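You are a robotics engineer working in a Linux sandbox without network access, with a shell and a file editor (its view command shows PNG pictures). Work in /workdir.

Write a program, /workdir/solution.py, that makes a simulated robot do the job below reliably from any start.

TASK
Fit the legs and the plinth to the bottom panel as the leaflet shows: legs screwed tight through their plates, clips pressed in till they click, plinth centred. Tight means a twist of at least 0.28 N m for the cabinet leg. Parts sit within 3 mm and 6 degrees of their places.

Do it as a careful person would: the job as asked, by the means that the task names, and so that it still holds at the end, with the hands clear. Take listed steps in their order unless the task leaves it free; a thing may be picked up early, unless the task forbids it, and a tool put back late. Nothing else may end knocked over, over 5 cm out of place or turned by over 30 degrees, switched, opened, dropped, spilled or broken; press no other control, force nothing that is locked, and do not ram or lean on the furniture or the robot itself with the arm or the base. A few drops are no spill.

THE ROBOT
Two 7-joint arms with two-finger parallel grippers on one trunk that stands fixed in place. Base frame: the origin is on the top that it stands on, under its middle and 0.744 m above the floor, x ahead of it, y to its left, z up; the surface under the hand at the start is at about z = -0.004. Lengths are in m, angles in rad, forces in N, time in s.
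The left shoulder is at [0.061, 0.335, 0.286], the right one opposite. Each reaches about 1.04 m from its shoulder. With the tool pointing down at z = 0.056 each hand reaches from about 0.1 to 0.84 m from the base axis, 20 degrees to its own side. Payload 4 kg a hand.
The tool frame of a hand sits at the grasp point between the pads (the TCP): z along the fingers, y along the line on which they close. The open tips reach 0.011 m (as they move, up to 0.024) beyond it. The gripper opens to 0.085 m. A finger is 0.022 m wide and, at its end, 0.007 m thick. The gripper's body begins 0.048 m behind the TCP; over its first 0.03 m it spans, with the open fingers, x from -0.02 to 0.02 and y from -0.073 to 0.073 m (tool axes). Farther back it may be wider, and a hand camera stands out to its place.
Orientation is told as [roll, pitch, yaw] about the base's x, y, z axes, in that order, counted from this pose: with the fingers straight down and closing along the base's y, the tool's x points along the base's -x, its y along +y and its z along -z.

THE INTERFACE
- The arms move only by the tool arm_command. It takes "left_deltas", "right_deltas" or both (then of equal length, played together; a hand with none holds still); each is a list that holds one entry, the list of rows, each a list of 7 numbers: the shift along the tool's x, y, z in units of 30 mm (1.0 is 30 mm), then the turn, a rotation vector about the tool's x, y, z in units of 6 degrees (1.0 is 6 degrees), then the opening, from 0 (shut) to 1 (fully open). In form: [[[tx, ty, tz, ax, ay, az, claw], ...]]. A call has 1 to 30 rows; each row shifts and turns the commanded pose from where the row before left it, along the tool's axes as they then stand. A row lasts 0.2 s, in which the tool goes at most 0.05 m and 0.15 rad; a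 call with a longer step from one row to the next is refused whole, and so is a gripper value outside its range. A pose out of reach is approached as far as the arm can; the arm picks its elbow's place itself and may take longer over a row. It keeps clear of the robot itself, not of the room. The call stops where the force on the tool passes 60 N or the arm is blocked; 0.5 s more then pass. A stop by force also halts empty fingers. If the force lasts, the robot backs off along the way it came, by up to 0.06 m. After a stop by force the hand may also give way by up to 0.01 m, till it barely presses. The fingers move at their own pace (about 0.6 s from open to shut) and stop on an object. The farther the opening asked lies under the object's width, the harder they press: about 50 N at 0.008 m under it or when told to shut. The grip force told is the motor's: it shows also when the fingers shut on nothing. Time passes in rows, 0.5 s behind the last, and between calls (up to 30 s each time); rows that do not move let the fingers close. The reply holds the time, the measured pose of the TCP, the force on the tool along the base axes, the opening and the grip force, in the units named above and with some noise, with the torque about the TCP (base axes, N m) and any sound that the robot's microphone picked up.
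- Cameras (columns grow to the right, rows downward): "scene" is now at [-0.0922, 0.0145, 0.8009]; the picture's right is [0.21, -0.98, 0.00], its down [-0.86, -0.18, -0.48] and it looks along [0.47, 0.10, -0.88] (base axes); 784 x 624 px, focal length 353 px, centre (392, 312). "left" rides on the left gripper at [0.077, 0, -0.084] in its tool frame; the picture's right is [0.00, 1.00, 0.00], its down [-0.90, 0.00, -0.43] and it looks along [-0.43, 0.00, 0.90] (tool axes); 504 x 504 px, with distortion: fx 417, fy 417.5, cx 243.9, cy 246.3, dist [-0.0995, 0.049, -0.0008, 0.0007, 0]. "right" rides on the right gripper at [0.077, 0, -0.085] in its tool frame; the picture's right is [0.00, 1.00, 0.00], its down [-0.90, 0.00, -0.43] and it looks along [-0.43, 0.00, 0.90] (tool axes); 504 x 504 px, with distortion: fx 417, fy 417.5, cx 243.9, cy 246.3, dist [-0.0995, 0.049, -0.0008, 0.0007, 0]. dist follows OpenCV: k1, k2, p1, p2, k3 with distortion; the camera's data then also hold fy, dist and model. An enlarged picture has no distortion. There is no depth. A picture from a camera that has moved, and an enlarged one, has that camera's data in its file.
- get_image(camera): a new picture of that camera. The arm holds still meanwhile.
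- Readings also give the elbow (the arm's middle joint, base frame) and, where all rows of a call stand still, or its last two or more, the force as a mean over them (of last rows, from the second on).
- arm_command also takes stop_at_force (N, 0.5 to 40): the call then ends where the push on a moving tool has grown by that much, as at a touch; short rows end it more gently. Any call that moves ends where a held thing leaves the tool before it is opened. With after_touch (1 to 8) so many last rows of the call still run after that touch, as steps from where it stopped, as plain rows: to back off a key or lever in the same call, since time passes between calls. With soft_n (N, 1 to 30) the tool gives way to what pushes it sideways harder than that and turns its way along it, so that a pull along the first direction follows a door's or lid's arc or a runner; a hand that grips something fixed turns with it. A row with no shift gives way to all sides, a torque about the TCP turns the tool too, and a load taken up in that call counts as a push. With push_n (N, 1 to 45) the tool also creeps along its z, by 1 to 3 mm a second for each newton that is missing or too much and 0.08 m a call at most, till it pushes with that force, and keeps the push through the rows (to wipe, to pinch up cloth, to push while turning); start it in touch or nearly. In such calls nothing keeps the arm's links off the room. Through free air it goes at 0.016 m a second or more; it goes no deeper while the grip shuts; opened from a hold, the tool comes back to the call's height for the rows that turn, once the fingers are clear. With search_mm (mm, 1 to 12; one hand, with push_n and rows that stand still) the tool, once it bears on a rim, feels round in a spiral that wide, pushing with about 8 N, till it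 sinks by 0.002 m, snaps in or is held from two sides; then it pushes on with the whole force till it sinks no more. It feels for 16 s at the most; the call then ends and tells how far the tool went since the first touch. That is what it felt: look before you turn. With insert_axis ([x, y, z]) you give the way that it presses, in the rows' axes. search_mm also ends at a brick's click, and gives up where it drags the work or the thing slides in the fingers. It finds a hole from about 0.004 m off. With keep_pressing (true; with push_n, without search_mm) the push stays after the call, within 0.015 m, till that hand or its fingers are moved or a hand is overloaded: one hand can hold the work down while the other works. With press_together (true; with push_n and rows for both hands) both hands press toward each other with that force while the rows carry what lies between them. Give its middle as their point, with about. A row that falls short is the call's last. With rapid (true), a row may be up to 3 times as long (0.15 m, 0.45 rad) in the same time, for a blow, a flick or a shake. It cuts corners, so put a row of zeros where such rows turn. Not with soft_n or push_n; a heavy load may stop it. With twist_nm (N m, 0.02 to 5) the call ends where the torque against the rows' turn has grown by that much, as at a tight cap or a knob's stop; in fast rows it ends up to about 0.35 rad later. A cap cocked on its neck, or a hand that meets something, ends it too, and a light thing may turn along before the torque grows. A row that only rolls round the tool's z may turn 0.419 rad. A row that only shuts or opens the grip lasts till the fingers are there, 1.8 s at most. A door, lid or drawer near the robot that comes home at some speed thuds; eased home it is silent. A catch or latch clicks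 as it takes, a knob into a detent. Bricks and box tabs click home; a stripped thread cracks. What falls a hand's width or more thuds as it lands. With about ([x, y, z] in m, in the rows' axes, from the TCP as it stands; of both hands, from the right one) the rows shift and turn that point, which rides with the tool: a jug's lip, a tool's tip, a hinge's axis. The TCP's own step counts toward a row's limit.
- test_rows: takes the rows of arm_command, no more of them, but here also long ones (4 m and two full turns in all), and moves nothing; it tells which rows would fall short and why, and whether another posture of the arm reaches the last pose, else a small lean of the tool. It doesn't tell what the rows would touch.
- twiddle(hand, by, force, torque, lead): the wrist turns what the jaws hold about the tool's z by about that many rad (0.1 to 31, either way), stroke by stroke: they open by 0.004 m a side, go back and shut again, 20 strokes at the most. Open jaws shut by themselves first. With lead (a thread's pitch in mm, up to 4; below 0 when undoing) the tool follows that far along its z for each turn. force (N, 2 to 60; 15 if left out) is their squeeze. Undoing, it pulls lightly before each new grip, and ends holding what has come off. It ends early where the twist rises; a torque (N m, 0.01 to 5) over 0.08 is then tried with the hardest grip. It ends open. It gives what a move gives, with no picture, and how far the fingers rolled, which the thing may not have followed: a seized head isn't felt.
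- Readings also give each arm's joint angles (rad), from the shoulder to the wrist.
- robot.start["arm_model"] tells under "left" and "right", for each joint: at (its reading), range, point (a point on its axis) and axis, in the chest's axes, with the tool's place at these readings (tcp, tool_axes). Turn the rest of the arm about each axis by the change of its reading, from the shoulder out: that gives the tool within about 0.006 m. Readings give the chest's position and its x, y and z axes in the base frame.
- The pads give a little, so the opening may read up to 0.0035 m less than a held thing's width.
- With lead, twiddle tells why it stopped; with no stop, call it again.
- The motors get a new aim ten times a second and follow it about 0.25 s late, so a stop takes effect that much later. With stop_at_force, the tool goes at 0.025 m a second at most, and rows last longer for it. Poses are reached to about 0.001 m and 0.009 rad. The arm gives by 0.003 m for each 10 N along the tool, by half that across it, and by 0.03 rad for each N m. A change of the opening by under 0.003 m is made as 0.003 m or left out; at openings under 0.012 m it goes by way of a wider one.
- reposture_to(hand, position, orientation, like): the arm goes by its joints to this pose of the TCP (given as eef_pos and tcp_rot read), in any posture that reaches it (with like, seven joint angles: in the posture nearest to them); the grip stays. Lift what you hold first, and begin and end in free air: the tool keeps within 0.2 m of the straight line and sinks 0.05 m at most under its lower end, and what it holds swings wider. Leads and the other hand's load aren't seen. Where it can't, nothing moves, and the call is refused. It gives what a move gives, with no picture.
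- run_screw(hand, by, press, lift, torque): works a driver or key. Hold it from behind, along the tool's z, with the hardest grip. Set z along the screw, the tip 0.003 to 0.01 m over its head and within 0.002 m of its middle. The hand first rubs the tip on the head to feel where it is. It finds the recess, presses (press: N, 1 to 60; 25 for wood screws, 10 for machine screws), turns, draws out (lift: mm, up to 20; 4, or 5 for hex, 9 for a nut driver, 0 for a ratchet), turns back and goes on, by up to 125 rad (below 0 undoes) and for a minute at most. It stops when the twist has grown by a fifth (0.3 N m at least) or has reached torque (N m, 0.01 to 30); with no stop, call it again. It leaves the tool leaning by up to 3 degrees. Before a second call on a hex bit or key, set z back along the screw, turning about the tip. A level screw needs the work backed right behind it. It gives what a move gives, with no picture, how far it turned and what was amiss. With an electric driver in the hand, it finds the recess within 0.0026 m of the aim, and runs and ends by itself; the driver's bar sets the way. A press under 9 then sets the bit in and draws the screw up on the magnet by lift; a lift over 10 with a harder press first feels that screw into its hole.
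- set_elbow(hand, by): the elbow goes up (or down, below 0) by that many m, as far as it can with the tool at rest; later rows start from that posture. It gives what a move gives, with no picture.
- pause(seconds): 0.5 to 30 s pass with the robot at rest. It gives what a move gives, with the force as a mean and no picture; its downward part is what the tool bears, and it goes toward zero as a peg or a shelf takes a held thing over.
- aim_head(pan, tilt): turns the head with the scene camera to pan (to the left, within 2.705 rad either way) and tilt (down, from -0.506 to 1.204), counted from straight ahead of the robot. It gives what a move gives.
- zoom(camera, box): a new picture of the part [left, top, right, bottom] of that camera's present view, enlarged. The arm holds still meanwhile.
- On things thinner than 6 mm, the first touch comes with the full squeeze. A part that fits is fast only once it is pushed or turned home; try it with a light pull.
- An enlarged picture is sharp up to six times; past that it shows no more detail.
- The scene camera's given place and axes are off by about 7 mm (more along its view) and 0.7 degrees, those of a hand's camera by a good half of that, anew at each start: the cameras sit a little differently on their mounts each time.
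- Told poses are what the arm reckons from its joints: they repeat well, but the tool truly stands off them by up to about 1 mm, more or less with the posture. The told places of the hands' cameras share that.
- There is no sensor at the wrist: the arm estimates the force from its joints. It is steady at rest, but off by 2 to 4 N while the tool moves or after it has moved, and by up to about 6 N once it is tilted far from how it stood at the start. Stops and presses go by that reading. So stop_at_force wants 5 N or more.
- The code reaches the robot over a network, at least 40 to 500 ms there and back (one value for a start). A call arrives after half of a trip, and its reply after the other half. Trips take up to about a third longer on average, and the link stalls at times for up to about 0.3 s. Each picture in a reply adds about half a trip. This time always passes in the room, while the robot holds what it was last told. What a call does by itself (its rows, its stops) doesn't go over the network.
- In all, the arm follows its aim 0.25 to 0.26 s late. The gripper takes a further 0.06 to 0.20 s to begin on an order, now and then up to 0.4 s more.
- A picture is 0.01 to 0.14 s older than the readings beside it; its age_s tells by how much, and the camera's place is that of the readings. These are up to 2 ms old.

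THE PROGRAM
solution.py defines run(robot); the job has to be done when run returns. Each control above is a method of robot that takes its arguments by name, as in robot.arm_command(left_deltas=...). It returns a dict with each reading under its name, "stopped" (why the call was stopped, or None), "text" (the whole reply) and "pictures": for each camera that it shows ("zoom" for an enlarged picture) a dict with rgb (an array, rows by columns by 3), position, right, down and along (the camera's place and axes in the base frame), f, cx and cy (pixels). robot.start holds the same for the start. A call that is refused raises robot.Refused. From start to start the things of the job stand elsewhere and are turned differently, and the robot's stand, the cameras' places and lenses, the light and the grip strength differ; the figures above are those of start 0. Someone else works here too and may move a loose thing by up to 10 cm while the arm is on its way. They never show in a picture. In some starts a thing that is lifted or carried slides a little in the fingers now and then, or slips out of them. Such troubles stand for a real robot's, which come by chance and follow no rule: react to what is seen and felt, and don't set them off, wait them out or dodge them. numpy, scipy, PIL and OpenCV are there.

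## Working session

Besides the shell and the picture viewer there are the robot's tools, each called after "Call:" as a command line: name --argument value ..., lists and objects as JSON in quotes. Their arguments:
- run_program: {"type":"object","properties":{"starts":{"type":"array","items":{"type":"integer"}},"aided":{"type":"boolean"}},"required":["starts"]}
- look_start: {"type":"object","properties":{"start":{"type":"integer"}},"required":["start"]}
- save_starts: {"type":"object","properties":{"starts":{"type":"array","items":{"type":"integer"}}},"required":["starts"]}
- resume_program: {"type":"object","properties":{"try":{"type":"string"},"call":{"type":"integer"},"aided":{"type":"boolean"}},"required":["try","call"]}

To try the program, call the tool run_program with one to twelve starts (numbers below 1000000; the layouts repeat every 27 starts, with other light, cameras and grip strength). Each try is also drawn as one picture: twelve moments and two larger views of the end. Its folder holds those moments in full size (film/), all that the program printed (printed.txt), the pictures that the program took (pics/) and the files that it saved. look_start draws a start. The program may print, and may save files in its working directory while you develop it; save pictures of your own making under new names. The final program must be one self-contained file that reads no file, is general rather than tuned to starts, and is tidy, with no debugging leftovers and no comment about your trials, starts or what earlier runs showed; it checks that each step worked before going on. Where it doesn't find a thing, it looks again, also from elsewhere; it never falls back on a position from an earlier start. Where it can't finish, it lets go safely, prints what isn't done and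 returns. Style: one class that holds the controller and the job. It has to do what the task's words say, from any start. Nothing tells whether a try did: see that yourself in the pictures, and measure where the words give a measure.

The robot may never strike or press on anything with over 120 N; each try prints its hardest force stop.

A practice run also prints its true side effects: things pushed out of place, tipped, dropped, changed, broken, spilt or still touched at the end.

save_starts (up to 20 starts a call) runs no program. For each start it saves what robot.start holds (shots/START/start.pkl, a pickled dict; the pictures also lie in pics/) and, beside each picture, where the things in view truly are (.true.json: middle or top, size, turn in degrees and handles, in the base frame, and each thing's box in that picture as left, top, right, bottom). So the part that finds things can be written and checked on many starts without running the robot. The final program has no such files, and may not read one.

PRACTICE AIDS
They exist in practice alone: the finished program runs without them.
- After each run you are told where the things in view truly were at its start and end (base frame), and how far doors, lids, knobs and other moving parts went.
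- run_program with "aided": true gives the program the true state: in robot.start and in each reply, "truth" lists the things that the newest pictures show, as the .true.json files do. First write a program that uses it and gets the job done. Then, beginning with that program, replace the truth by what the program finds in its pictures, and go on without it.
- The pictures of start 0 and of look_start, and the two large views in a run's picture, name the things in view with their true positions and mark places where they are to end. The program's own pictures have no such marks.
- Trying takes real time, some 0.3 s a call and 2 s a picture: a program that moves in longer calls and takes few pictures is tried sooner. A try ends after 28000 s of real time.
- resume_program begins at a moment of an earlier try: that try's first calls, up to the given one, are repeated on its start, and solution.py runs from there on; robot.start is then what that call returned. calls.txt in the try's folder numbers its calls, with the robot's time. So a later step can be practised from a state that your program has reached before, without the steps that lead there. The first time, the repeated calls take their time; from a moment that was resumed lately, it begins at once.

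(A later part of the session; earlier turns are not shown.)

Call:
run_program --starts '[174,175,176,177,178,179]'

```text
start 174: the program ran to its end; ended at 2084 s after 935 calls; force stops 0; side effects: none; picture: runs/063_start174/film.png
truly, at the start (base frame, m): bottom panel middle [0.306, -0.105, -0.001], turned -91.0 degrees; leg plate middle [0.218, 0.363, 0.005], turned 15.0 degrees; leg plate middle [0.119, 0.041, 0.005], turned 48.0 degrees; leg plate middle [0.319, 0.308, 0.007], turned -75.0 degrees; leg plate middle [0.539, 0.101, 0.005], turned 74.0 degrees; plinth board middle [0.461, -0.054, 0.035], turned -88.0 degrees; cabinet leg middle [0.442, -0.295, 0.008], turned -14.0 degrees; cabinet leg middle [0.228, -0.561, 0.008], turned -159.0 degrees; cabinet leg middle [0.353, -0.566, 0.008], turned 78.0 degrees; cabinet leg middle [0.244, -0.447, 0.046], turned -165.0 degrees; plinth clip middle [0.09, 0.199, 0.0], turned 18.0 degrees; plinth clip middle [0.236, 0.143, 0.013], turned -88.0 degrees; plinth rest middle [0.461, -0.054, 0.004], turned -88.0 degrees; leaflet middle [0.6, -0.383, 0.124], turned -90.0 degrees; plate holder middle [0.305, 0.18, -0.002], turned -88.0 degrees; leg holder middle [0.323, -0.412, 0.011], turned -84.0 degrees
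truly, at the end (base frame, m): bottom panel middle [0.309, -0.107, -0.001], turned -95.0 degrees; leg plate middle [0.371, 0.009, 0.013], turned 85.0 degrees; leg plate middle [0.271, 0.018, 0.013], turned 84.0 degrees; leg plate middle [0.348, -0.233, 0.013], turned -95.0 degrees; leg plate middle [0.248, -0.224, 0.013], turned -95.0 degrees; plinth board middle [0.222, -0.099, 0.049], turned -95.0 degrees; cabinet leg middle [0.349, -0.223, 0.043], turned 90.0 degrees; cabinet leg middle [0.27, 0.009, 0.043], turned -50.0 degrees; cabinet leg middle [0.249, -0.214, 0.043], turned 27.0 degrees; cabinet leg middle [0.369, 0.0, 0.043], turned 121.0 degrees; plinth clip middle [0.217, -0.149, 0.016], turned -95.0 degrees; plinth clip middle [0.226, -0.049, 0.016], turned 85.0 degrees; plinth rest middle [0.461, -0.054, 0.004], turned -88.0 degrees; plate holder middle [0.305, 0.179, -0.002], turned -88.0 degrees; leg holder middle [0.323, -0.412, 0.011], turned -84.0 degrees
Trying again: the leg has been moved
Trying again: stopped (right hand): the held thing left the tool; the commanded pose is now the measured one
Trying again: the leg is not where it was
A leg is tight, with 0.97 N m after 3.1 turns.
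A leg is tight, with 0.91 N m after 3.1 turns.
A leg is tight, with 0.59 N m after 3.1 turns.
A leg is tight, with 0.84 N m after 3.0 turns.
Trying again: stopped (left hand): the held thing left the tool; the commanded pose is now the measured one
Trying again: the clip is not where it was
All parts are fitted: 2 clicks were heard, and the plinth is 0.6 mm off centre.

start 175: the program ran to its end; ended at 1746 s after 929 calls; force stops 0; side effects: none; picture: runs/063_start175/film.png
truly, at the start (base frame, m): bottom panel middle [0.327, 0.1, 0.004], turned -101.0 degrees; leg plate middle [0.261, 0.529, 0.01], turned -111.0 degrees; leg plate middle [0.648, 0.398, 0.01], turned 104.0 degrees; leg plate middle [0.213, 0.424, 0.01], turned -94.0 degrees; leg plate middle [0.564, 0.365, 0.01], turned 80.0 degrees; plinth board middle [0.482, 0.096, 0.04], turned -105.0 degrees; cabinet leg middle [0.103, -0.063, 0.012], turned -162.0 degrees; cabinet leg middle [0.385, -0.208, 0.012], turned 133.0 degrees; cabinet leg middle [0.321, -0.108, 0.012], turned -178.0 degrees; cabinet leg middle [0.04, -0.192, 0.012], turned -161.0 degrees; plinth clip middle [0.185, 0.219, 0.005], turned -128.0 degrees; plinth clip middle [0.567, 0.179, 0.005], turned 49.0 degrees; plinth rest middle [0.482, 0.096, 0.009], turned -105.0 degrees; plate holder middle [0.4, 0.391, 0.003], turned -101.0 degrees; leg holder middle [0.269, -0.194, 0.016], turned -101.0 degrees; leaflet middle [0.546, -0.256, 0.128], turned -101.0 degrees
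truly, at the end (base frame, m): bottom panel middle [0.323, 0.099, 0.004], turned -106.0 degrees; leg plate middle [0.241, -0.003, 0.017], turned -106.0 degrees; leg plate middle [0.336, -0.032, 0.017], turned -106.0 degrees; leg plate middle [0.309, 0.231, 0.017], turned 73.0 degrees; leg plate middle [0.406, 0.202, 0.017], turned 74.0 degrees; plinth board middle [0.238, 0.124, 0.054], turned -106.0 degrees; cabinet leg middle [0.403, 0.193, 0.047], turned 71.0 degrees; cabinet leg middle [0.243, 0.006, 0.047], turned 44.0 degrees; cabinet leg middle [0.339, -0.022, 0.047], turned 170.0 degrees; cabinet leg middle [0.307, 0.221, 0.047], turned -99.0 degrees; plinth clip middle [0.224, 0.076, 0.02], turned 74.0 degrees; plinth clip middle [0.253, 0.172, 0.02], turned 74.0 degrees; plinth rest middle [0.482, 0.096, 0.009], turned -105.0 degrees; leaflet middle [0.546, -0.256, 0.128], turned -101.0 degrees; leg holder middle [0.269, -0.194, 0.016], turned -101.0 degrees; plate holder middle [0.4, 0.391, 0.003], turned -101.0 degrees
Trying again: stopped (left hand): the held thing left the tool; the commanded pose is now the measured one
A leg is tight, with 1.01 N m after 3.1 turns.
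A leg is tight, with 0.54 N m after 3.1 turns.
A leg is tight, with 0.96 N m after 3.1 turns.
A leg is tight, with 0.79 N m after 3.1 turns.
All parts are fitted: 2 clicks were heard, and the plinth is 0.8 mm off centre.

start 176: the program ran to its end; ended at 1611 s after 928 calls; force stops 0; side effects: none; picture: runs/063_start176/film.png
truly, at the start (base frame, m): bottom panel middle [0.35, 0.353, 0.0], turned -47.0 degrees; leg plate middle [0.739, 0.625, 0.006], turned 25.0 degrees; leg plate middle [0.584, 0.695, 0.006], turned 43.0 degrees; leg plate middle [0.68, 0.508, 0.012], turned -135.0 degrees; leg plate middle [0.639, 0.124, 0.006], turned 170.0 degrees; plinth board middle [0.551, 0.19, 0.036], turned -135.0 degrees; cabinet leg middle [0.372, 0.095, 0.009], turned -35.0 degrees; cabinet leg middle [0.151, 0.179, 0.009], turned 4.0 degrees; cabinet leg middle [0.207, 0.289, 0.009], turned 75.0 degrees; cabinet leg middle [0.34, 0.034, 0.009], turned 138.0 degrees; plinth clip middle [0.827, 0.515, 0.002], turned 11.0 degrees; plinth clip middle [0.592, 0.319, 0.002], turned -45.0 degrees; leaflet middle [0.437, -0.126, 0.125], turned -136.0 degrees; leg holder middle [0.204, 0.057, 0.012], turned -135.0 degrees; plate holder middle [0.64, 0.469, -0.001], turned -135.0 degrees; plinth rest middle [0.551, 0.19, 0.005], turned -135.0 degrees
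truly, at the end (base frame, m): bottom panel middle [0.351, 0.353, 0.0], turned -53.0 degrees; leg plate middle [0.238, 0.421, 0.014], turned 127.0 degrees; leg plate middle [0.384, 0.225, 0.014], turned -53.0 degrees; leg plate middle [0.464, 0.285, 0.014], turned -53.0 degrees; leg plate middle [0.319, 0.481, 0.014], turned 127.0 degrees; plinth board middle [0.281, 0.301, 0.05], turned -53.0 degrees; cabinet leg middle [0.325, 0.473, 0.044], turned 102.0 degrees; cabinet leg middle [0.244, 0.413, 0.044], turned -37.0 degrees; cabinet leg middle [0.378, 0.234, 0.044], turned 170.0 degrees; cabinet leg middle [0.458, 0.293, 0.044], turned 83.0 degrees; plinth clip middle [0.311, 0.261, 0.017], turned -53.0 degrees; plinth clip middle [0.251, 0.341, 0.017], turned -54.0 degrees; plinth rest middle [0.551, 0.19, 0.005], turned -135.0 degrees; leg holder middle [0.204, 0.057, 0.012], turned -135.0 degrees; plate holder middle [0.64, 0.469, -0.001], turned -135.0 degrees
A leg is tight, with 1.00 N m after 3.1 turns.
A leg is tight, with 1.40 N m after 3.1 turns.
A leg is tight, with 1.05 N m after 3.1 turns.
A leg is tight, with 0.77 N m after 3.0 turns.
All parts are fitted: 2 clicks were heard, and the plinth is 0.0 mm off centre.

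start 177: the program ran to its end; ended at 1615 s after 915 calls; force stops 0; side effects: none; picture: runs/063_start177/film.png
truly, at the start (base frame, m): bottom panel middle [0.274, 0.092, 0.002], turned -85.0 degrees; leg plate middle [0.527, 0.436, 0.008], turned 17.0 degrees; leg plate middle [0.406, 0.407, 0.008], turned -137.0 degrees; leg plate middle [0.553, 0.238, 0.008], turned 89.0 degrees; leg plate middle [0.085, 0.056, 0.008], turned -173.0 degrees; plinth board middle [0.421, 0.143, 0.038], turned -85.0 degrees; cabinet leg middle [0.332, -0.366, 0.011], turned -18.0 degrees; cabinet leg middle [0.038, -0.144, 0.011], turned 148.0 degrees; cabinet leg middle [0.402, -0.066, 0.015], turned -158.0 degrees; cabinet leg middle [0.383, -0.103, 0.011], turned 57.0 degrees; leaflet middle [0.594, -0.154, 0.127], turned -85.0 degrees; plinth rest middle [0.421, 0.143, 0.007], turned -85.0 degrees; leg holder middle [0.298, -0.207, 0.014], turned -85.0 degrees; plate holder middle [0.266, 0.392, 0.001], turned -85.0 degrees
truly, at the end (base frame, m): bottom panel middle [0.273, 0.089, 0.002], turned -90.0 degrees; leg plate middle [0.324, -0.033, 0.016], turned -91.0 degrees; leg plate middle [0.224, -0.033, 0.016], turned -90.0 degrees; leg plate middle [0.223, 0.21, 0.016], turned 90.0 degrees; leg plate middle [0.323, 0.211, 0.016], turned 90.0 degrees; plinth board middle [0.186, 0.088, 0.052], turned -90.0 degrees; cabinet leg middle [0.224, -0.023, 0.046], turned 27.0 degrees; cabinet leg middle [0.323, 0.201, 0.046], turned -175.0 degrees; cabinet leg middle [0.324, -0.023, 0.046], turned -155.0 degrees; cabinet leg middle [0.223, 0.201, 0.046], turned -132.0 degrees; plinth clip middle [0.186, 0.038, 0.019], turned -90.0 degrees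; plinth clip middle [0.185, 0.138, 0.019], turned 90.0 degrees; plinth rest middle [0.421, 0.143, 0.007], turned -85.0 degrees; plate holder middle [0.266, 0.392, 0.001], turned -85.0 degrees; leg holder middle [0.298, -0.207, 0.014], turned -85.0 degrees
Trying again: the leg has been moved
Trying again: the leg is not where it was
A leg is tight, with 0.71 N m after 3.0 turns.
A leg is tight, with 0.84 N m after 3.0 turns.
A leg is tight, with 0.78 N m after 3.0 turns.
A leg is tight, with 1.01 N m after 3.1 turns.
All parts are fitted: 2 clicks were heard, and the plinth is 0.4 mm off centre.

start 178: the program ran to its end; ended at 1682 s after 836 calls; force stops 0; side effects: none; picture: runs/063_start178/film.png
truly, at the start (base frame, m): bottom panel middle [0.293, -0.108, 0.007], turned -107.0 degrees; leg plate middle [0.512, 0.185, 0.013], turned -92.0 degrees; leg plate middle [0.247, 0.147, 0.013], turned -116.0 degrees; leg plate middle [0.388, 0.357, 0.013], turned -168.0 degrees; leg plate middle [0.376, 0.138, 0.019], turned -101.0 degrees; plinth board middle [0.445, -0.228, 0.043], turned -111.0 degrees; cabinet leg middle [0.317, -0.603, 0.016], turned -5.0 degrees; cabinet leg middle [0.034, -0.502, 0.016], turned -140.0 degrees; cabinet leg middle [0.354, -0.452, 0.016], turned -179.0 degrees; cabinet leg middle [0.256, -0.286, 0.016], turned -78.0 degrees; plinth clip middle [0.186, 0.212, 0.008], turned -6.0 degrees; plinth clip middle [0.256, 0.299, 0.008], turned 33.0 degrees; leaflet middle [0.554, -0.442, 0.131], turned -101.0 degrees; leg holder middle [0.239, -0.4, 0.074], turned 79.0 degrees; plinth rest middle [0.445, -0.228, 0.012], turned -111.0 degrees; plate holder middle [0.383, 0.172, 0.006], turned -101.0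 degrees
truly, at the end (base frame, m): bottom panel middle [0.295, -0.106, 0.007], turned -111.0 degrees; leg plate middle [0.203, -0.202, 0.021], turned -112.0 degrees; leg plate middle [0.386, -0.012, 0.021], turned 69.0 degrees; leg plate middle [0.297, -0.238, 0.021], turned -111.0 degrees; leg plate middle [0.292, 0.025, 0.021], turned 68.0 degrees; plinth board middle [0.213, -0.074, 0.057], turned 69.0 degrees; cabinet leg middle [0.3, -0.229, 0.051], turned 37.0 degrees; cabinet leg middle [0.289, 0.016, 0.051], turned -76.0 degrees; cabinet leg middle [0.382, -0.02, 0.051], turned 147.0 degrees; cabinet leg middle [0.207, -0.193, 0.051], turned -46.0 degrees; plinth clip middle [0.194, -0.121, 0.023], turned 68.0 degrees; plinth clip middle [0.231, -0.028, 0.023], turned -111.0 degrees; plinth rest middle [0.446, -0.228, 0.012], turned -111.0 degrees; leg holder middle [0.239, -0.4, 0.074], turned 79.0 degrees; plate holder middle [0.383, 0.172, 0.006], turned -101.0 degrees
A leg is tight, with 0.88 N m after 3.0 turns.
A leg is tight, with 1.08 N m after 3.1 turns.
A leg is tight, with 0.79 N m after 3.0 turns.
A leg is tight, with 0.69 N m after 3.0 turns.
All parts are fitted: 2 clicks were heard, and the plinth is 0.3 mm off centre.

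start 179: the program ran to its end; ended at 1683 s after 901 calls; force stops 0; side effects: none; picture: runs/063_start179/film.png
truly, at the start (base frame, m): bottom panel middle [0.292, 0.0, 0.0], turned 9.0 degrees; leg plate middle [0.271, 0.503, 0.006], turned -176.0 degrees; leg plate middle [0.38, 0.311, 0.012], turned -81.0 degrees; leg plate middle [0.138, 0.213, 0.006], turned 97.0 degrees; leg plate middle [0.306, 0.299, 0.012], turned -81.0 degrees; plinth board middle [0.488, 0.127, 0.036], turned -87.0 degrees; cabinet leg middle [0.511, -0.255, 0.009], turned 113.0 degrees; cabinet leg middle [0.477, -0.159, 0.009], turned 19.0 degrees; cabinet leg middle [0.212, -0.252, 0.009], turned 165.0 degrees; cabinet leg middle [0.278, -0.434, 0.009], turned 168.0 degrees; plinth clip middle [0.53, 0.318, 0.002], turned 45.0 degrees; leg holder middle [0.388, -0.248, 0.012], turned -77.0 degrees; leaflet middle [0.668, -0.187, 0.125], turned -81.0 degrees; plinth rest middle [0.488, 0.127, 0.005], turned -87.0 degrees; bush plate middle [0.427, -0.583, -0.002], turned -81.0 degrees; jig fence middle [0.519, -0.625, -0.001], turned -81.0 degrees
truly, at the end (base frame, m): bottom panel middle [0.3, -0.001, 0.0], turned 6.0 degrees; leg plate middle [0.185, -0.063, 0.014], turned -174.0 degrees; leg plate middle [0.174, 0.036, 0.014], turned -173.0 degrees; leg plate middle [0.416, 0.062, 0.014], turned 6.0 degrees; leg plate middle [0.427, -0.038, 0.014], turned 6.0 degrees; plinth board middle [0.31, -0.089, 0.05], turned -174.0 degrees; cabinet leg middle [0.184, 0.037, 0.044], turned -62.0 degrees; cabinet leg middle [0.417, -0.039, 0.044], turned 84.0 degrees; cabinet leg middle [0.407, 0.061, 0.044], turned -147.0 degrees; cabinet leg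 middle [0.194, -0.062, 0.044], turned -130.0 degrees; plinth clip middle [0.36, -0.083, 0.017], turned -174.0 degrees; plinth clip middle [0.26, -0.094, 0.017], turned 6.0 degrees; leg holder middle [0.388, -0.248, 0.012], turned -77.0 degrees; plinth rest middle [0.488, 0.127, 0.005], turned -87.0 degrees; leaflet middle [0.668, -0.187, 0.125], turned -81.0 degrees; bush plate middle [0.427, -0.583, -0.002], turned -81.0 degrees
Trying again: stopped (left hand): the held thing left the tool; the commanded pose is now the measured one
Trying again: stopped in row 4 (right hand): the held thing left the tool; the commanded pose is now the measured one
Trying again: stopped in row 5 (right hand): the held thing left the tool; the commanded pose is now the measured one
Trying again: the leg is not where it was
A leg is tight, with 0.65 N m after 3.0 turns.
A leg is tight, with 0.69 N m after 3.0 turns.
A leg is tight, with 0.85 N m after 3.0 turns.
A leg is tight, with 0.96 N m after 3.0 turns.
All parts are fitted: 2 clicks were heard, and the plinth is 0.3 mm off centre.
```

```bash
cd /workdir && cat dev/chk.py | head -40; python3 dev/chk.py <<'E'
174: panel [0.309, -0.107, -0.001] -95; plate [0.371, 0.009, 0.013] 85; plate [0.271, 0.018, 0.013] 84; plate [0.348, -0.233, 0.013] -95; plate [0.248, -0.224, 0.013] -95; plinth [0.222, -0.099, 0.049] -95; leg [0.349, -0.223, 0.043]; leg [0.27, 0.009, 0.043]; leg [0.249, -0.214, 0.043]; leg [0.369, 0.0, 0.043]; clip [0.217, -0.149, 0.016] -95; clip [0.226, -0.049, 0.016] 85
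175: panel [0.323, 0.099, 0.004] -106; plate [0.241, -0.003, 0.017] -106; plate [0.336, -0.032, 0.017] -106; plate [0.309, 0.231, 0.017] 73; plate [0.406, 0.202, 0.017] 74; plinth [0.238, 0.124, 0.054] -106; leg [0.403, 0.193, 0.047]; leg [0.243, 0.006, 0.047]; leg [0.339, -0.022, 0.047]; leg [0.307, 0.221, 0.047]; clip [0.224, 0.076, 0.02] 74; clip [0.253, 0.172, 0.02] 74
176: panel [0.351, 0.353, 0.0] -53; plate [0.238, 0.421, 0.014] 127; plate [0.384, 0.225, 0.014] -53; plate [0.464, 0.285, 0.014] -53; plate [0.319, 0.481, 0.014] 127; plinth [0.281, 0.301, 0.05] -53; leg [0.325, 0.473, 0.044]; leg [0.244, 0.413, 0.044]; leg [0.378, 0.234, 0.044]; leg [0.458, 0.293, 0.044]; clip [0.311, 0.261, 0.017] -53; clip [0.251, 0.341, 0.017] -54
177: panel [0.273, 0.089, 0.002] -90; plate [0.324, -0.033, 0.016] -91; plate [0.224, -0.033, 0.016] -90; plate [0.223, 0.21, 0.016] 90; plate [0.323, 0.211, 0.016] 90; plinth [0.186, 0.088, 0.052] -90; leg [0.224, -0.023, 0.046]; leg [0.323, 0.201, 0.046]; leg [0.324, -0.023, 0.046]; leg [0.223, 0.201, 0.046]; clip [0.186, 0.038, 0.019] -90; clip [0.185, 0.138, 0.019] 90
178: panel [0.295, -0.106, 0.007] -111; plate [0.203, -0.202, 0.021] -112; plate [0.386, -0.012, 0.021] 69; plate [0.297, -0.238, 0.021] -111; plate [0.292, 0.025, 0.021] 68; plinth [0.213, -0.074, 0.057] 69; leg [0.3, -0.229, 0.051]; leg [0.289, 0.016, 0.051]; leg [0.382, -0.02, 0.051]; leg [0.207, -0.193, 0.051]; clip [0.194, -0.121, 0.023] 68; clip [0.231, -0.028, 0.023] -111
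179: panel [0.3, -0.001, 0.0] 6; plate [0.185, -0.063, 0.014] -174; plate [0.174, 0.036, 0.014] -173; plate [0.416, 0.062, 0.014] 6; plate [0.427, -0.038, 0.014] 6; plinth [0.31, -0.089, 0.05] -174; leg [0.184, 0.037, 0.044]; leg [0.417, -0.039, 0.044]; leg [0.407, 0.061, 0.044]; leg [0.194, -0.062, 0.044]; clip [0.36, -0.083, 0.017] -174; clip [0.26, -0.094, 0.017] 6
E
```

```text
"""reads lines 'start: text of truly at the end' and measures the parts against their seats, the frame fitted to panel middle and legs"""
import re,sys,numpy as np
for line in sys.stdin:
    if ':' not in line: continue
    name=line.split(':')[0]
    T={}
    for m in re.finditer(r'([a-z]+) \[([^\]]+)\] ?(-?[\d.]+)?',line):
        T.setdefault(m.group(1),[]).append([*map(float,m.group(2).split(',')),float(m.group(3) or 'nan')])
    P=np.array(T['panel'][0]); best=None
    for a in np.r_[P[3]+np.linspace(-.5,.5,11),P[3]+180+np.linspace(-.5,.5,11)]:
        c,s=np.cos(np.radians(a)),np.sin(np.radians(a)); R=np.array([[c,s,0],[-s,c,0],[0,0,1]])
        out={}
        for k,S in dict(plate=[(x,y,14) for x in(122,-122) for y in(50,-50)],leg=[(x,y,44) for x in(112,-112) for y in(50,-50)],clip=[(50,-88,16.3),(-50,-88,16.3)],plinth=[(0,-88,50)]).items():
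            if k not in T: continue
            C=np.array(T[k]); L=(C[:,:3]-P[:3])@R.T*1e3
            out[k]=(max(np.linalg.norm(L-s,axis=1).min() for s in S), np.nanmax(np.abs((C[:,3]-P[3]+90)%180-90)) if k!='leg' else 0)
        cost=out['leg'][0]+(out['plinth'][0]>50)*100
        if best is None or cost<best[0]: best=cost,out
    print(name,' '.join('%s %.1fmm %.0fdeg'%(k,*v) for k,v in best[1].items()))
174 plate 1.3mm 1deg leg 0.6mm 0deg clip 0.8mm 0deg plinth 0.6mm 0deg
175 plate 1.5mm 1deg leg 1.3mm 0deg clip 0.7mm 0deg plinth 0.6mm 0deg
176 plate 0.6mm 0deg leg 0.8mm 0deg clip 1.2mm 1deg plinth 0.8mm 0deg
177 plate 0.9mm 1deg leg 0.6mm 0deg clip 1.3mm 0deg plinth 1.2mm 0deg
178 plate 1.5mm 1deg leg 1.1mm 0deg clip 1.0mm 1deg plinth 0.0mm 0deg
179 plate 1.2mm 1deg leg 1.0mm 0deg clip 1.3mm 0deg plinth 0.9mm 0deg
```

View /workdir/runs/063_start179/film.png

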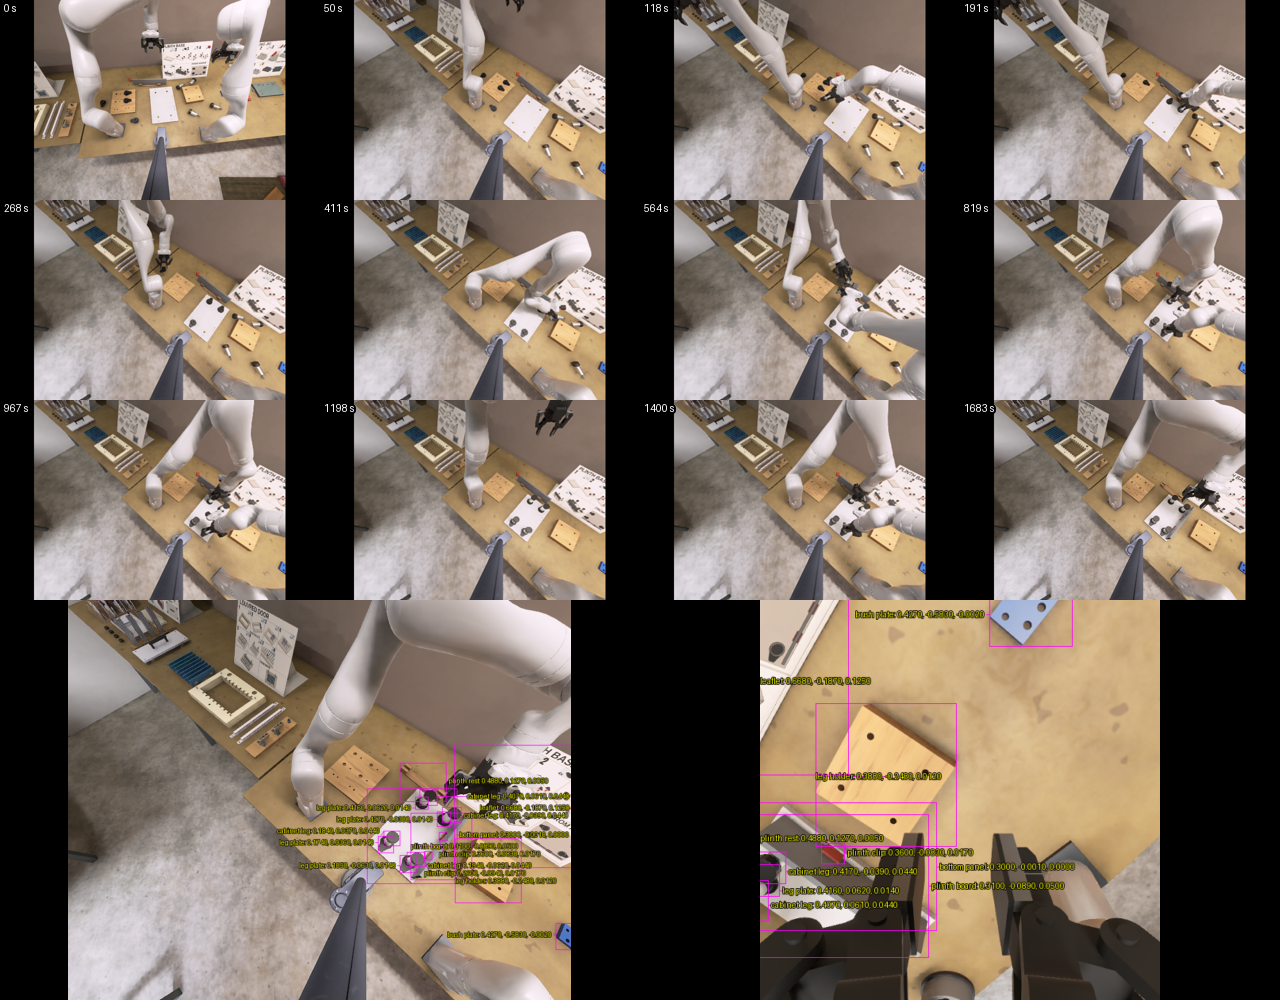

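Call:
run_program --starts '[180,181,182,183,184,185]'

```text
start 180: the program ran to its end; ended at 1944 s after 924 calls; force stops 0; side effects: none; picture: runs/064_start180/film.png
truly, at the start (base frame, m): bottom panel middle [0.305, -0.15, 0.001], turned 87.0 degrees; leg plate middle [0.547, 0.121, 0.007], turned -23.0 degrees; leg plate middle [0.199, 0.12, 0.009], turned 72.0 degrees; leg plate middle [0.436, 0.311, 0.008], turned 138.0 degrees; leg plate middle [0.148, 0.24, 0.007], turned -166.0 degrees; plinth board middle [0.47, -0.071, 0.037], turned -93.0 degrees; cabinet leg middle [0.461, -0.285, 0.017], turned 170.0 degrees; cabinet leg middle [0.435, -0.372, 0.01], turned 112.0 degrees; cabinet leg middle [0.338, -0.538, 0.01], turned 58.0 degrees; cabinet leg middle [0.043, -0.2, 0.01], turned 95.0 degrees; plinth clip middle [0.415, 0.056, 0.003], turned 178.0 degrees; plinth clip middle [0.346, 0.367, 0.003], turned -108.0 degrees; leg holder middle [0.29, -0.403, 0.068], turned 88.0 degrees; leaflet middle [0.59, -0.385, 0.126], turned -92.0 degrees; plinth rest middle [0.47, -0.071, 0.006], turned -93.0 degrees; plate holder middle [0.328, 0.196, 0.0], turned -92.0 degrees
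truly, at the end (base frame, m): bottom panel middle [0.306, -0.15, 0.001], turned 84.0 degrees; leg plate middle [0.342, -0.276, 0.015], turned -96.0 degrees; leg plate middle [0.269, -0.023, 0.015], turned 84.0 degrees; leg plate middle [0.243, -0.266, 0.015], turned -96.0 degrees; leg plate middle [0.369, -0.035, 0.015], turned 84.0 degrees; plinth board middle [0.393, -0.159, 0.051], turned -96.0 degrees; cabinet leg middle [0.268, -0.033, 0.045], turned -20.0 degrees; cabinet leg middle [0.367, -0.044, 0.045], turned 132.0 degrees; cabinet leg middle [0.244, -0.256, 0.045], turned -101.0 degrees; cabinet leg middle [0.343, -0.266, 0.045], turned 126.0 degrees; plinth clip middle [0.388, -0.209, 0.018], turned -97.0 degrees; plinth clip middle [0.398, -0.109, 0.018], turned -95.0 degrees; leg holder middle [0.29, -0.403, 0.068], turned 88.0 degrees; plinth rest middle [0.47, -0.071, 0.006], turned -93.0 degrees; leaflet middle [0.59, -0.385, 0.126], turned -92.0 degrees; plate holder middle [0.328, 0.196, 0.0], turned -92.0 degrees
Trying again: the leg is not where it was
A leg is tight, with 0.83 N m after 3.1 turns.
A leg is tight, with 0.69 N m after 3.0 turns.
A leg is tight, with 1.06 N m after 3.1 turns.
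A leg is tight, with 0.58 N m after 3.0 turns.
Trying again: the fingers met something beside the clip
All parts are fitted: 2 clicks were heard, and the plinth is 0.4 mm off centre.

start 181: the program ran to its end; ended at 1796 s after 901 calls; force stops 0; side effects: none; picture: runs/064_start181/film.png
truly, at the start (base frame, m): bottom panel middle [0.341, 0.085, 0.005], turned -101.0 degrees; leg plate middle [0.667, 0.39, 0.011], turned 71.0 degrees; leg plate middle [0.48, 0.329, 0.017], turned -101.0 degrees; leg plate middle [0.205, 0.423, 0.011], turned -144.0 degrees; plinth board middle [0.538, 0.114, 0.041], turned -112.0 degrees; cabinet leg middle [0.405, -0.171, 0.014], turned 56.0 degrees; cabinet leg middle [0.227, -0.365, 0.014], turned -174.0 degrees; cabinet leg middle [0.109, -0.179, 0.014], turned 163.0 degrees; cabinet leg middle [0.35, -0.112, 0.014], turned 58.0 degrees; plinth clip middle [0.397, 0.26, 0.015], turned 55.0 degrees; plinth clip middle [0.19, 0.049, 0.006], turned -143.0 degrees; leg holder middle [0.283, -0.209, 0.072], turned 79.0 degrees; leaflet middle [0.537, -0.3, 0.129], turned -101.0 degrees; plate holder middle [0.413, 0.377, 0.004], turned -101.0 degrees; plinth rest middle [0.538, 0.114, 0.01], turned -112.0 degrees
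truly, at the end (base frame, m): bottom panel middle [0.34, 0.085, 0.005], turned -107.0 degrees; leg plate middle [0.423, 0.187, 0.019], turned 73.0 degrees; leg plate middle [0.352, -0.046, 0.019], turned -107.0 degrees; leg plate middle [0.257, -0.017, 0.019], turned -107.0 degrees; leg plate middle [0.328, 0.216, 0.019], turned 73.0 degrees; plinth board middle [0.256, 0.111, 0.055], turned -107.0 degrees; cabinet leg middle [0.259, -0.008, 0.049], turned -94.0 degrees; cabinet leg middle [0.355, -0.037, 0.049], turned 50.0 degrees; cabinet leg middle [0.42, 0.178, 0.049], turned 141.0 degrees; cabinet leg middle [0.324, 0.207, 0.049], turned -95.0 degrees; plinth clip middle [0.27, 0.158, 0.021], turned -108.0 degrees; plinth clip middle [0.241, 0.063, 0.021], turned 73.0 degrees; plinth rest middle [0.538, 0.114, 0.01], turned -113.0 degrees; leg holder middle [0.283, -0.209, 0.072], turned 79.0 degrees; plate holder middle [0.413, 0.377, 0.004], turned -101.0 degrees
A leg is tight, with 1.35 N m after 3.1 turns.
A leg is tight, with 0.82 N m after 3.0 turns.
A leg is tight, with 0.94 N m after 3.1 turns.
A leg is tight, with 1.35 N m after 3.1 turns.
All parts are fitted: 2 clicks were heard, and the plinth is 0.4 mm off centre.

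start 182: the program ran to its end; ended at 1649 s after 1009 calls; force stops 0; side effects: none; picture: runs/064_start182/film.png
truly, at the start (base frame, m): bottom panel middle [0.237, 0.57, -0.002], turned 39.0 degrees; leg plate middle [0.272, 1.059, 0.004], turned 17.0 degrees; leg plate middle [0.592, 0.84, 0.004], turned 65.0 degrees; leg plate middle [0.177, 0.805, 0.004], turned -13.0 degrees; leg plate middle [0.368, 0.845, 0.01], turned -93.0 degrees; plinth board middle [0.503, 0.617, 0.034], turned -91.0 degrees; cabinet leg middle [0.405, 0.084, 0.007], turned -123.0 degrees; cabinet leg middle [0.478, 0.366, 0.007], turned -22.0 degrees; cabinet leg middle [0.466, 0.271, 0.007], turned 5.0 degrees; cabinet leg middle [0.17, 0.236, 0.007], turned -139.0 degrees; plinth clip middle [0.126, 0.943, 0.0], turned 123.0 degrees; plinth clip middle [0.371, 1.015, 0.0], turned 137.0 degrees; plinth rest middle [0.503, 0.617, 0.003], turned -91.0 degrees; bush plate middle [0.3, -0.043, -0.004], turned -93.0 degrees; jig fence middle [0.382, -0.103, -0.003], turned -93.0 degrees; plate holder middle [0.37, 0.879, -0.003], turned -93.0 degrees
truly, at the end (base frame, m): bottom panel middle [0.244, 0.523, -0.002], turned 9.0 degrees; leg plate middle [0.131, 0.455, 0.012], turned -171.0 degrees; leg plate middle [0.115, 0.554, 0.012], turned -171.0 degrees; leg plate middle [0.356, 0.591, 0.012], turned 9.0 degrees; leg plate middle [0.372, 0.493, 0.012], turned 9.0 degrees; plinth board middle [0.257, 0.436, 0.048], turned 9.0 degrees; cabinet leg middle [0.141, 0.457, 0.042], turned -106.0 degrees; cabinet leg middle [0.125, 0.555, 0.042], turned -34.0 degrees; cabinet leg middle [0.362, 0.492, 0.042], turned 37.0 degrees; cabinet leg middle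 [0.346, 0.59, 0.042], turned -165.0 degrees; plinth clip middle [0.208, 0.429, 0.015], turned -171.0 degrees; plinth clip middle [0.307, 0.444, 0.015], turned -171.0 degrees; leg holder middle [0.32, 0.281, 0.01], turned -93.0 degrees; plinth rest middle [0.504, 0.617, 0.003], turned -90.0 degrees
A leg is tight, with 0.68 N m after 3.1 turns.
A leg is tight, with 0.55 N m after 3.2 turns.
A leg is tight, with 0.71 N m after 3.2 turns.
A leg is tight, with 0.66 N m after 3.1 turns.
All parts are fitted: 2 clicks were heard, and the plinth is 0.7 mm off centre.

start 183: the program ran to its end; ended at 1506 s after 912 calls; force stops 0; side effects: none; picture: runs/064_start183/film.png
truly, at the start (base frame, m): bottom panel middle [0.36, 0.556, 0.004], turned -96.0 degrees; leg plate middle [0.233, 0.887, 0.01], turned 2.0 degrees; leg plate middle [0.591, 0.55, 0.01], turned -70.0 degrees; leg plate middle [0.148, 0.742, 0.01], turned -111.0 degrees; leg plate middle [0.312, 0.983, 0.01], turned 9.0 degrees; plinth board middle [0.514, 0.58, 0.04], turned -96.0 degrees; cabinet leg middle [0.229, 0.274, 0.012], turned 68.0 degrees; cabinet leg middle [0.47, 0.232, 0.012], turned -9.0 degrees; cabinet leg middle [0.495, 0.353, 0.012], turned 7.0 degrees; cabinet leg middle [0.169, 0.139, 0.012], turned 163.0 degrees; plinth clip middle [0.424, 1.044, 0.005], turned -129.0 degrees; plinth rest middle [0.514, 0.58, 0.009], turned -96.0 degrees; leg holder middle [0.328, 0.258, 0.071], turned -96.0 degrees; bush plate middle [0.294, -0.065, 0.002], turned -96.0 degrees; jig fence middle [0.373, -0.129, 0.003], turned -96.0 degrees; leaflet middle [0.629, 0.256, 0.128], turned -96.0 degrees
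truly, at the end (base frame, m): bottom panel middle [0.353, 0.549, 0.004], turned -102.0 degrees; leg plate middle [0.427, 0.658, 0.017], turned 78.0 degrees; leg plate middle [0.328, 0.678, 0.017], turned 78.0 degrees; leg plate middle [0.28, 0.44, 0.017], turned -102.0 degrees; leg plate middle [0.378, 0.42, 0.017], turned -102.0 degrees; plinth board middle [0.268, 0.568, 0.054], turned -102.0 degrees; cabinet leg middle [0.282, 0.45, 0.047], turned -127.0 degrees; cabinet leg middle [0.425, 0.649, 0.047], turned 48.0 degrees; cabinet leg middle [0.38, 0.43, 0.047], turned -115.0 degrees; cabinet leg middle [0.327, 0.669, 0.047], turned 68.0 degrees; plinth clip middle [0.257, 0.518, 0.02], turned 78.0 degrees; plinth clip middle [0.277, 0.616, 0.02], turned 78.0 degrees; plinth rest middle [0.514, 0.58, 0.009], turned -96.0 degrees; leg holder middle [0.328, 0.258, 0.071], turned -96.0 degrees; plate holder middle [0.407, 0.853, 0.003], turned -96.0 degrees
A leg is tight, with 1.03 N m after 3.0 turns.
A leg is tight, with 1.01 N m after 3.0 turns.
A leg is tight, with 0.69 N m after 3.0 turns.
A leg is tight, with 0.93 N m after 3.0 turns.
All parts are fitted: 2 clicks were heard, and the plinth is 0.9 mm off centre.

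start 184: the program ran to its end; ended at 1559 s after 834 calls; force stops 0; side effects: none; picture: runs/064_start184/film.png
truly, at the start (base frame, m): bottom panel middle [0.403, 0.395, 0.007], turned -103.0 degrees; leg plate middle [0.577, 0.85, 0.013], turned 136.0 degrees; leg plate middle [0.693, 0.72, 0.013], turned -45.0 degrees; leg plate middle [0.314, 0.8, 0.013], turned 81.0 degrees; plinth board middle [0.561, 0.386, 0.043], turned -106.0 degrees; cabinet leg middle [0.477, 0.152, 0.016], turned 104.0 degrees; cabinet leg middle [0.466, 0.016, 0.016], turned -31.0 degrees; cabinet leg middle [0.169, 0.175, 0.047], turned -20.0 degrees; cabinet leg middle [0.221, 0.379, 0.016], turned -119.0 degrees; plinth clip middle [0.271, 0.558, 0.008], turned 39.0 degrees; plinth clip middle [0.724, 0.462, 0.008], turned 70.0 degrees; plate holder middle [0.486, 0.684, 0.006], turned -103.0 degrees; leg holder middle [0.333, 0.103, 0.019], turned -103.0 degrees; plinth rest middle [0.561, 0.386, 0.012], turned -106.0 degrees; leaflet middle [0.631, 0.064, 0.131], turned -103.0 degrees; bush plate middle [0.258, -0.213, 0.005], turned -103.0 degrees
truly, at the end (base frame, m): bottom panel middle [0.407, 0.397, 0.007], turned -108.0 degrees; leg plate middle [0.416, 0.266, 0.021], turned -108.0 degrees; leg plate middle [0.398, 0.528, 0.021], turned 72.0 degrees; leg plate middle [0.321, 0.297, 0.021], turned -109.0 degrees; leg plate middle [0.494, 0.496, 0.021], turned 72.0 degrees; plinth board middle [0.324, 0.424, 0.057], turned -108.0 degrees; cabinet leg middle [0.395, 0.519, 0.051], turned -161.0 degrees; cabinet leg middle [0.419, 0.275, 0.051], turned -52.0 degrees; cabinet leg middle [0.324, 0.306, 0.051], turned -130.0 degrees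; cabinet leg middle [0.49, 0.487, 0.051], turned -131.0 degrees; plinth clip middle [0.308, 0.377, 0.023], turned 72.0 degrees; plinth clip middle [0.339, 0.472, 0.023], turned -109.0 degrees; leg holder middle [0.333, 0.103, 0.019], turned -103.0 degrees; leaflet middle [0.631, 0.064, 0.131], turned -103.0 degrees; plinth rest middle [0.56, 0.386, 0.012], turned -105.0 degrees; bush plate middle [0.258, -0.213, 0.005], turned -103.0 degrees
A leg is tight, with 0.83 N m after 3.0 turns.
A leg is tight, with 0.97 N m after 3.1 turns.
A leg is tight, with 0.95 N m after 3.0 turns.
A leg is tight, with 1.06 N m after 3.1 turns.
All parts are fitted: 2 clicks were heard, and the plinth is 0.4 mm off centre.

start 185: the program ran to its end; ended at 1658 s after 922 calls; force stops 0; side effects: none; picture: runs/064_start185/film.png
truly, at the start (base frame, m): bottom panel middle [0.44, 0.203, 0.007], turned -146.0 degrees; leg plate middle [0.732, 0.23, 0.015], turned 156.0 degrees; leg plate middle [0.524, 0.593, 0.013], turned 17.0 degrees; leg plate middle [0.902, 0.262, 0.013], turned 19.0 degrees; leg plate middle [0.646, 0.335, 0.019], turned -145.0 degrees; plinth board middle [0.537, 0.095, 0.043], turned -144.0 degrees; cabinet leg middle [0.244, 0.354, 0.016], turned 126.0 degrees; cabinet leg middle [0.119, -0.104, 0.016], turned 89.0 degrees; cabinet leg middle [0.278, -0.079, 0.016], turned -51.0 degrees; cabinet leg middle [0.193, 0.234, 0.016], turned -13.0 degrees; plinth clip middle [0.823, 0.431, 0.009], turned 67.0 degrees; plinth clip middle [0.399, 0.435, 0.009], turned 9.0 degrees; plinth rest middle [0.537, 0.095, 0.012], turned -144.0 degrees; leaflet middle [0.366, -0.196, 0.132], turned -143.0 degrees; leg holder middle [0.171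, 0.027, 0.019], turned 35.0 degrees; plate holder middle [0.674, 0.354, 0.006], turned -145.0 degrees
truly, at the end (base frame, m): bottom panel middle [0.436, 0.203, 0.007], turned -149.0 degrees; leg plate middle [0.566, 0.222, 0.021], turned 31.0 degrees; leg plate middle [0.515, 0.308, 0.021], turned 32.0 degrees; leg plate middle [0.306, 0.183, 0.021], turned -148.0 degrees; leg plate middle [0.357, 0.098, 0.021], turned -149.0 degrees; plinth board middle [0.392, 0.279, 0.057], turned -149.0 degrees; cabinet leg middle [0.366, 0.102, 0.051], turned 102.0 degrees; cabinet leg middle [0.507, 0.303, 0.051], turned 87.0 degrees; cabinet leg middle [0.315, 0.188, 0.051], turned -100.0 degrees; cabinet leg middle [0.558, 0.218, 0.051], turned -149.0 degrees; plinth clip middle [0.348, 0.253, 0.024], turned 32.0 degrees; plinth clip middle [0.434, 0.304, 0.024], turned 30.0 degrees; plinth rest middle [0.537, 0.095, 0.012], turned -144.0 degrees; plate holder middle [0.674, 0.354, 0.006], turned -145.0 degrees; leg holder middle [0.171, 0.027, 0.019], turned 35.0 degrees; leaflet middle [0.366, -0.196, 0.132], turned -143.0 degrees
Trying again: stopped (left hand): the held thing left the tool; the commanded pose is now the measured one
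Trying again: the plate is not where it was
A leg is tight, with 1.00 N m after 3.0 turns.
A leg is tight, with 0.80 N m after 3.0 turns.
A leg is tight, with 1.31 N m after 3.1 turns.
A leg is tight, with 0.94 N m after 3.0 turns.
All parts are fitted: 2 clicks were heard, and the plinth is 0.5 mm off centre.
```

```bash
cd /workdir && python3 dev/chk.py <<'E'
180: panel [0.306, -0.15, 0.001] 84; plate [0.342, -0.276, 0.015] -96; plate [0.269, -0.023, 0.015] 84; plate [0.243, -0.266, 0.015] -96; plate [0.369, -0.035, 0.015] 84; plinth [0.393, -0.159, 0.051] -96; leg [0.268, -0.033, 0.045]; leg [0.367, -0.044, 0.045]; leg [0.244, -0.256, 0.045]; leg [0.343, -0.266, 0.045]; clip [0.388, -0.209, 0.018] -97; clip [0.398, -0.109, 0.018] -95
181: panel [0.34, 0.085, 0.005] -107; plate [0.423, 0.187, 0.019] 73; plate [0.352, -0.046, 0.019] -107; plate [0.257, -0.017, 0.019] -107; plate [0.328, 0.216, 0.019] 73; plinth [0.256, 0.111, 0.055] -107; leg [0.259, -0.008, 0.049]; leg [0.355, -0.037, 0.049]; leg [0.42, 0.178, 0.049]; leg [0.324, 0.207, 0.049]; clip [0.27, 0.158, 0.021] -108; clip [0.241, 0.063, 0.021] 73
182: panel [0.244, 0.523, -0.002] 9; plate [0.131, 0.455, 0.012] -171; plate [0.115, 0.554, 0.012] -171; plate [0.356, 0.591, 0.012] 9; plate [0.372, 0.493, 0.012] 9; plinth [0.257, 0.436, 0.048] 9; leg [0.141, 0.457, 0.042]; leg [0.125, 0.555, 0.042]; leg [0.362, 0.492, 0.042]; leg [0.346, 0.59, 0.042]; clip [0.208, 0.429, 0.015] -171; clip [0.307, 0.444, 0.015] -171
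183: panel [0.353, 0.549, 0.004] -102; plate [0.427, 0.658, 0.017] 78; plate [0.328, 0.678, 0.017] 78; plate [0.28, 0.44, 0.017] -102; plate [0.378, 0.42, 0.017] -102; plinth [0.268, 0.568, 0.054] -102; leg [0.282, 0.45, 0.047]; leg [0.425, 0.649, 0.047]; leg [0.38, 0.43, 0.047]; leg [0.327, 0.669, 0.047]; clip [0.257, 0.518, 0.02] 78; clip [0.277, 0.616, 0.02] 78
184: panel [0.407, 0.397, 0.007] -108; plate [0.416, 0.266, 0.021] -108; plate [0.398, 0.528, 0.021] 72; plate [0.321, 0.297, 0.021] -109; plate [0.494, 0.496, 0.021] 72; plinth [0.324, 0.424, 0.057] -108; leg [0.395, 0.519, 0.051]; leg [0.419, 0.275, 0.051]; leg [0.324, 0.306, 0.051]; leg [0.49, 0.487, 0.051]; clip [0.308, 0.377, 0.023] 72; clip [0.339, 0.472, 0.023] -109
185: panel [0.436, 0.203, 0.007] -149; plate [0.566, 0.222, 0.021] 31; plate [0.515, 0.308, 0.021] 32; plate [0.306, 0.183, 0.021] -148; plate [0.357, 0.098, 0.021] -149; plinth [0.392, 0.279, 0.057] -149; leg [0.366, 0.102, 0.051]; leg [0.507, 0.303, 0.051]; leg [0.315, 0.188, 0.051]; leg [0.558, 0.218, 0.051]; clip [0.348, 0.253, 0.024] 32; clip [0.434, 0.304, 0.024] 30
E
grep -n "    def " src/n_job.py; cat runs/064_start182/printed.txt; head -3 runs/064_start182/calls.txt
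```

```text
180 plate 0.9mm 0deg leg 1.0mm 0deg clip 1.4mm 1deg plinth 0.7mm 0deg
181 plate 0.5mm 0deg leg 0.8mm 0deg clip 0.6mm 1deg plinth 0.5mm 0deg
182 plate 1.0mm 0deg leg 1.0mm 0deg clip 1.1mm 0deg plinth 0.8mm 0deg
183 plate 1.3mm 0deg leg 1.3mm 0deg clip 0.6mm 0deg plinth 1.9mm 0deg
184 plate 1.4mm 1deg leg 0.5mm 0deg clip 0.5mm 1deg plinth 0.9mm 0deg
185 plate 0.8mm 1deg leg 0.9mm 0deg clip 0.8mm 1deg plinth 1.3mm 0deg
4:    def loose(self, kind):
7:    def seated(self, kind):
10:    def free_seats(self, kind):
14:    def in_the_way(self):
20:    def forget(self, thing):
23:    def nearest_seat(self, kind, pose):
28:    def move_panel(self, pose):
34:    def take_stock(self):
56:    def credible(self, part):
61:    def note_parts(self, views):
87:    def without_others(self, views, thing):
101:    def inspect(self, part):
131:    def search(self, kind):
142:    def locate_panel(self, views, slack, slides=(0,)):
153:    def view_panel(self):
169:    def doubt_plates(self):
175:    def review(self, kind):
198:    def grasp_costs(self, hand, poses, grasps, allowed=True, play=0.007, margin=0.004):
218:    def grasp_table(self, kind, poses, allowed, play):
223:    def bench_spots(self, step):
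229:    def staging_poses(self, part, lying):
247:    def entries(self, kind):
253:    def seating_costs(self, kind):
258:    def look_ahead(self, part):
269:    def plan_pick(self, part):
274:        def cheapest(onward, limit):
299:    def plan_placing(self, hand, poses, extra):
309:    def plan_unloading(self, hand, extra=0):
314:    def plan_meeting(self, giver, grasp, width):
343:    def plan_passing(self, giver, limit):
358:    def find_holds(self, part, grasps, play, move=np.eye(4)):
378:    def plan_touch(self, part, grasps, play):
384:    def holding_balls(self, holds):
390:    def clip_strain(self, panel):
402:    def plan_panel_shift(self):
423:    def plan_sliding(self, move):
439:    def leverage(self, part):
443:    def plan_tightening(self, leg):
485:    def look_at(self, hand, kind, pose):
490:    def hover(self, plan, alone=True):
495:    def reach_for(self, part, plan):
513:    def take_hold(self, plan):
518:    def note_held(self, part, plan):
523:    def pick(self, kind):
547:    def see_held(self, hand, in_doubt=False):
569:    def arrive(self, hand, posture):
577:    def insert(self, plan):
623:    def set_down(self, plan):
631:    def hand_over(self, plan):
655:    def release(self, hand):
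663:    def deliver(self, hand):
688:    def reach_with_both(self, *plans):
697:    def shift_panel(self):
719:    def tighten(self, leg):
730:        def rolled():
733:        def about_leg(tool, angle, lead=0.0):
736:        def roll_by(angle, pace, lead, **options):
774:    def push_home(self, hand, bias, clicks, full=FULL_PUSH, abreast=None):
794:    def press(self, clip):
817:    def bed_down(self, hand, bias, goal):
823:    def centre(self, plinth):
847:    def begin(self):
859:    def undone(self):
863:    def advance(self, kind):
881:    def recover(self):
900:    def unload(self, hand):
909:    def stand_clear(self):
917:    def work(self):
A leg is tight, with 0.68 N m after 3.1 turns.
A leg is tight, with 0.55 N m after 3.2 turns.
A leg is tight, with 0.71 N m after 3.2 turns.
A leg is tight, with 0.66 N m after 3.1 turns.
All parts are fitted: 2 clicks were heard, and the plinth is 0.7 mm off centre.
1 1.0 s arm_command
2 1.1 s zoom
3 1.5 s zoom
```

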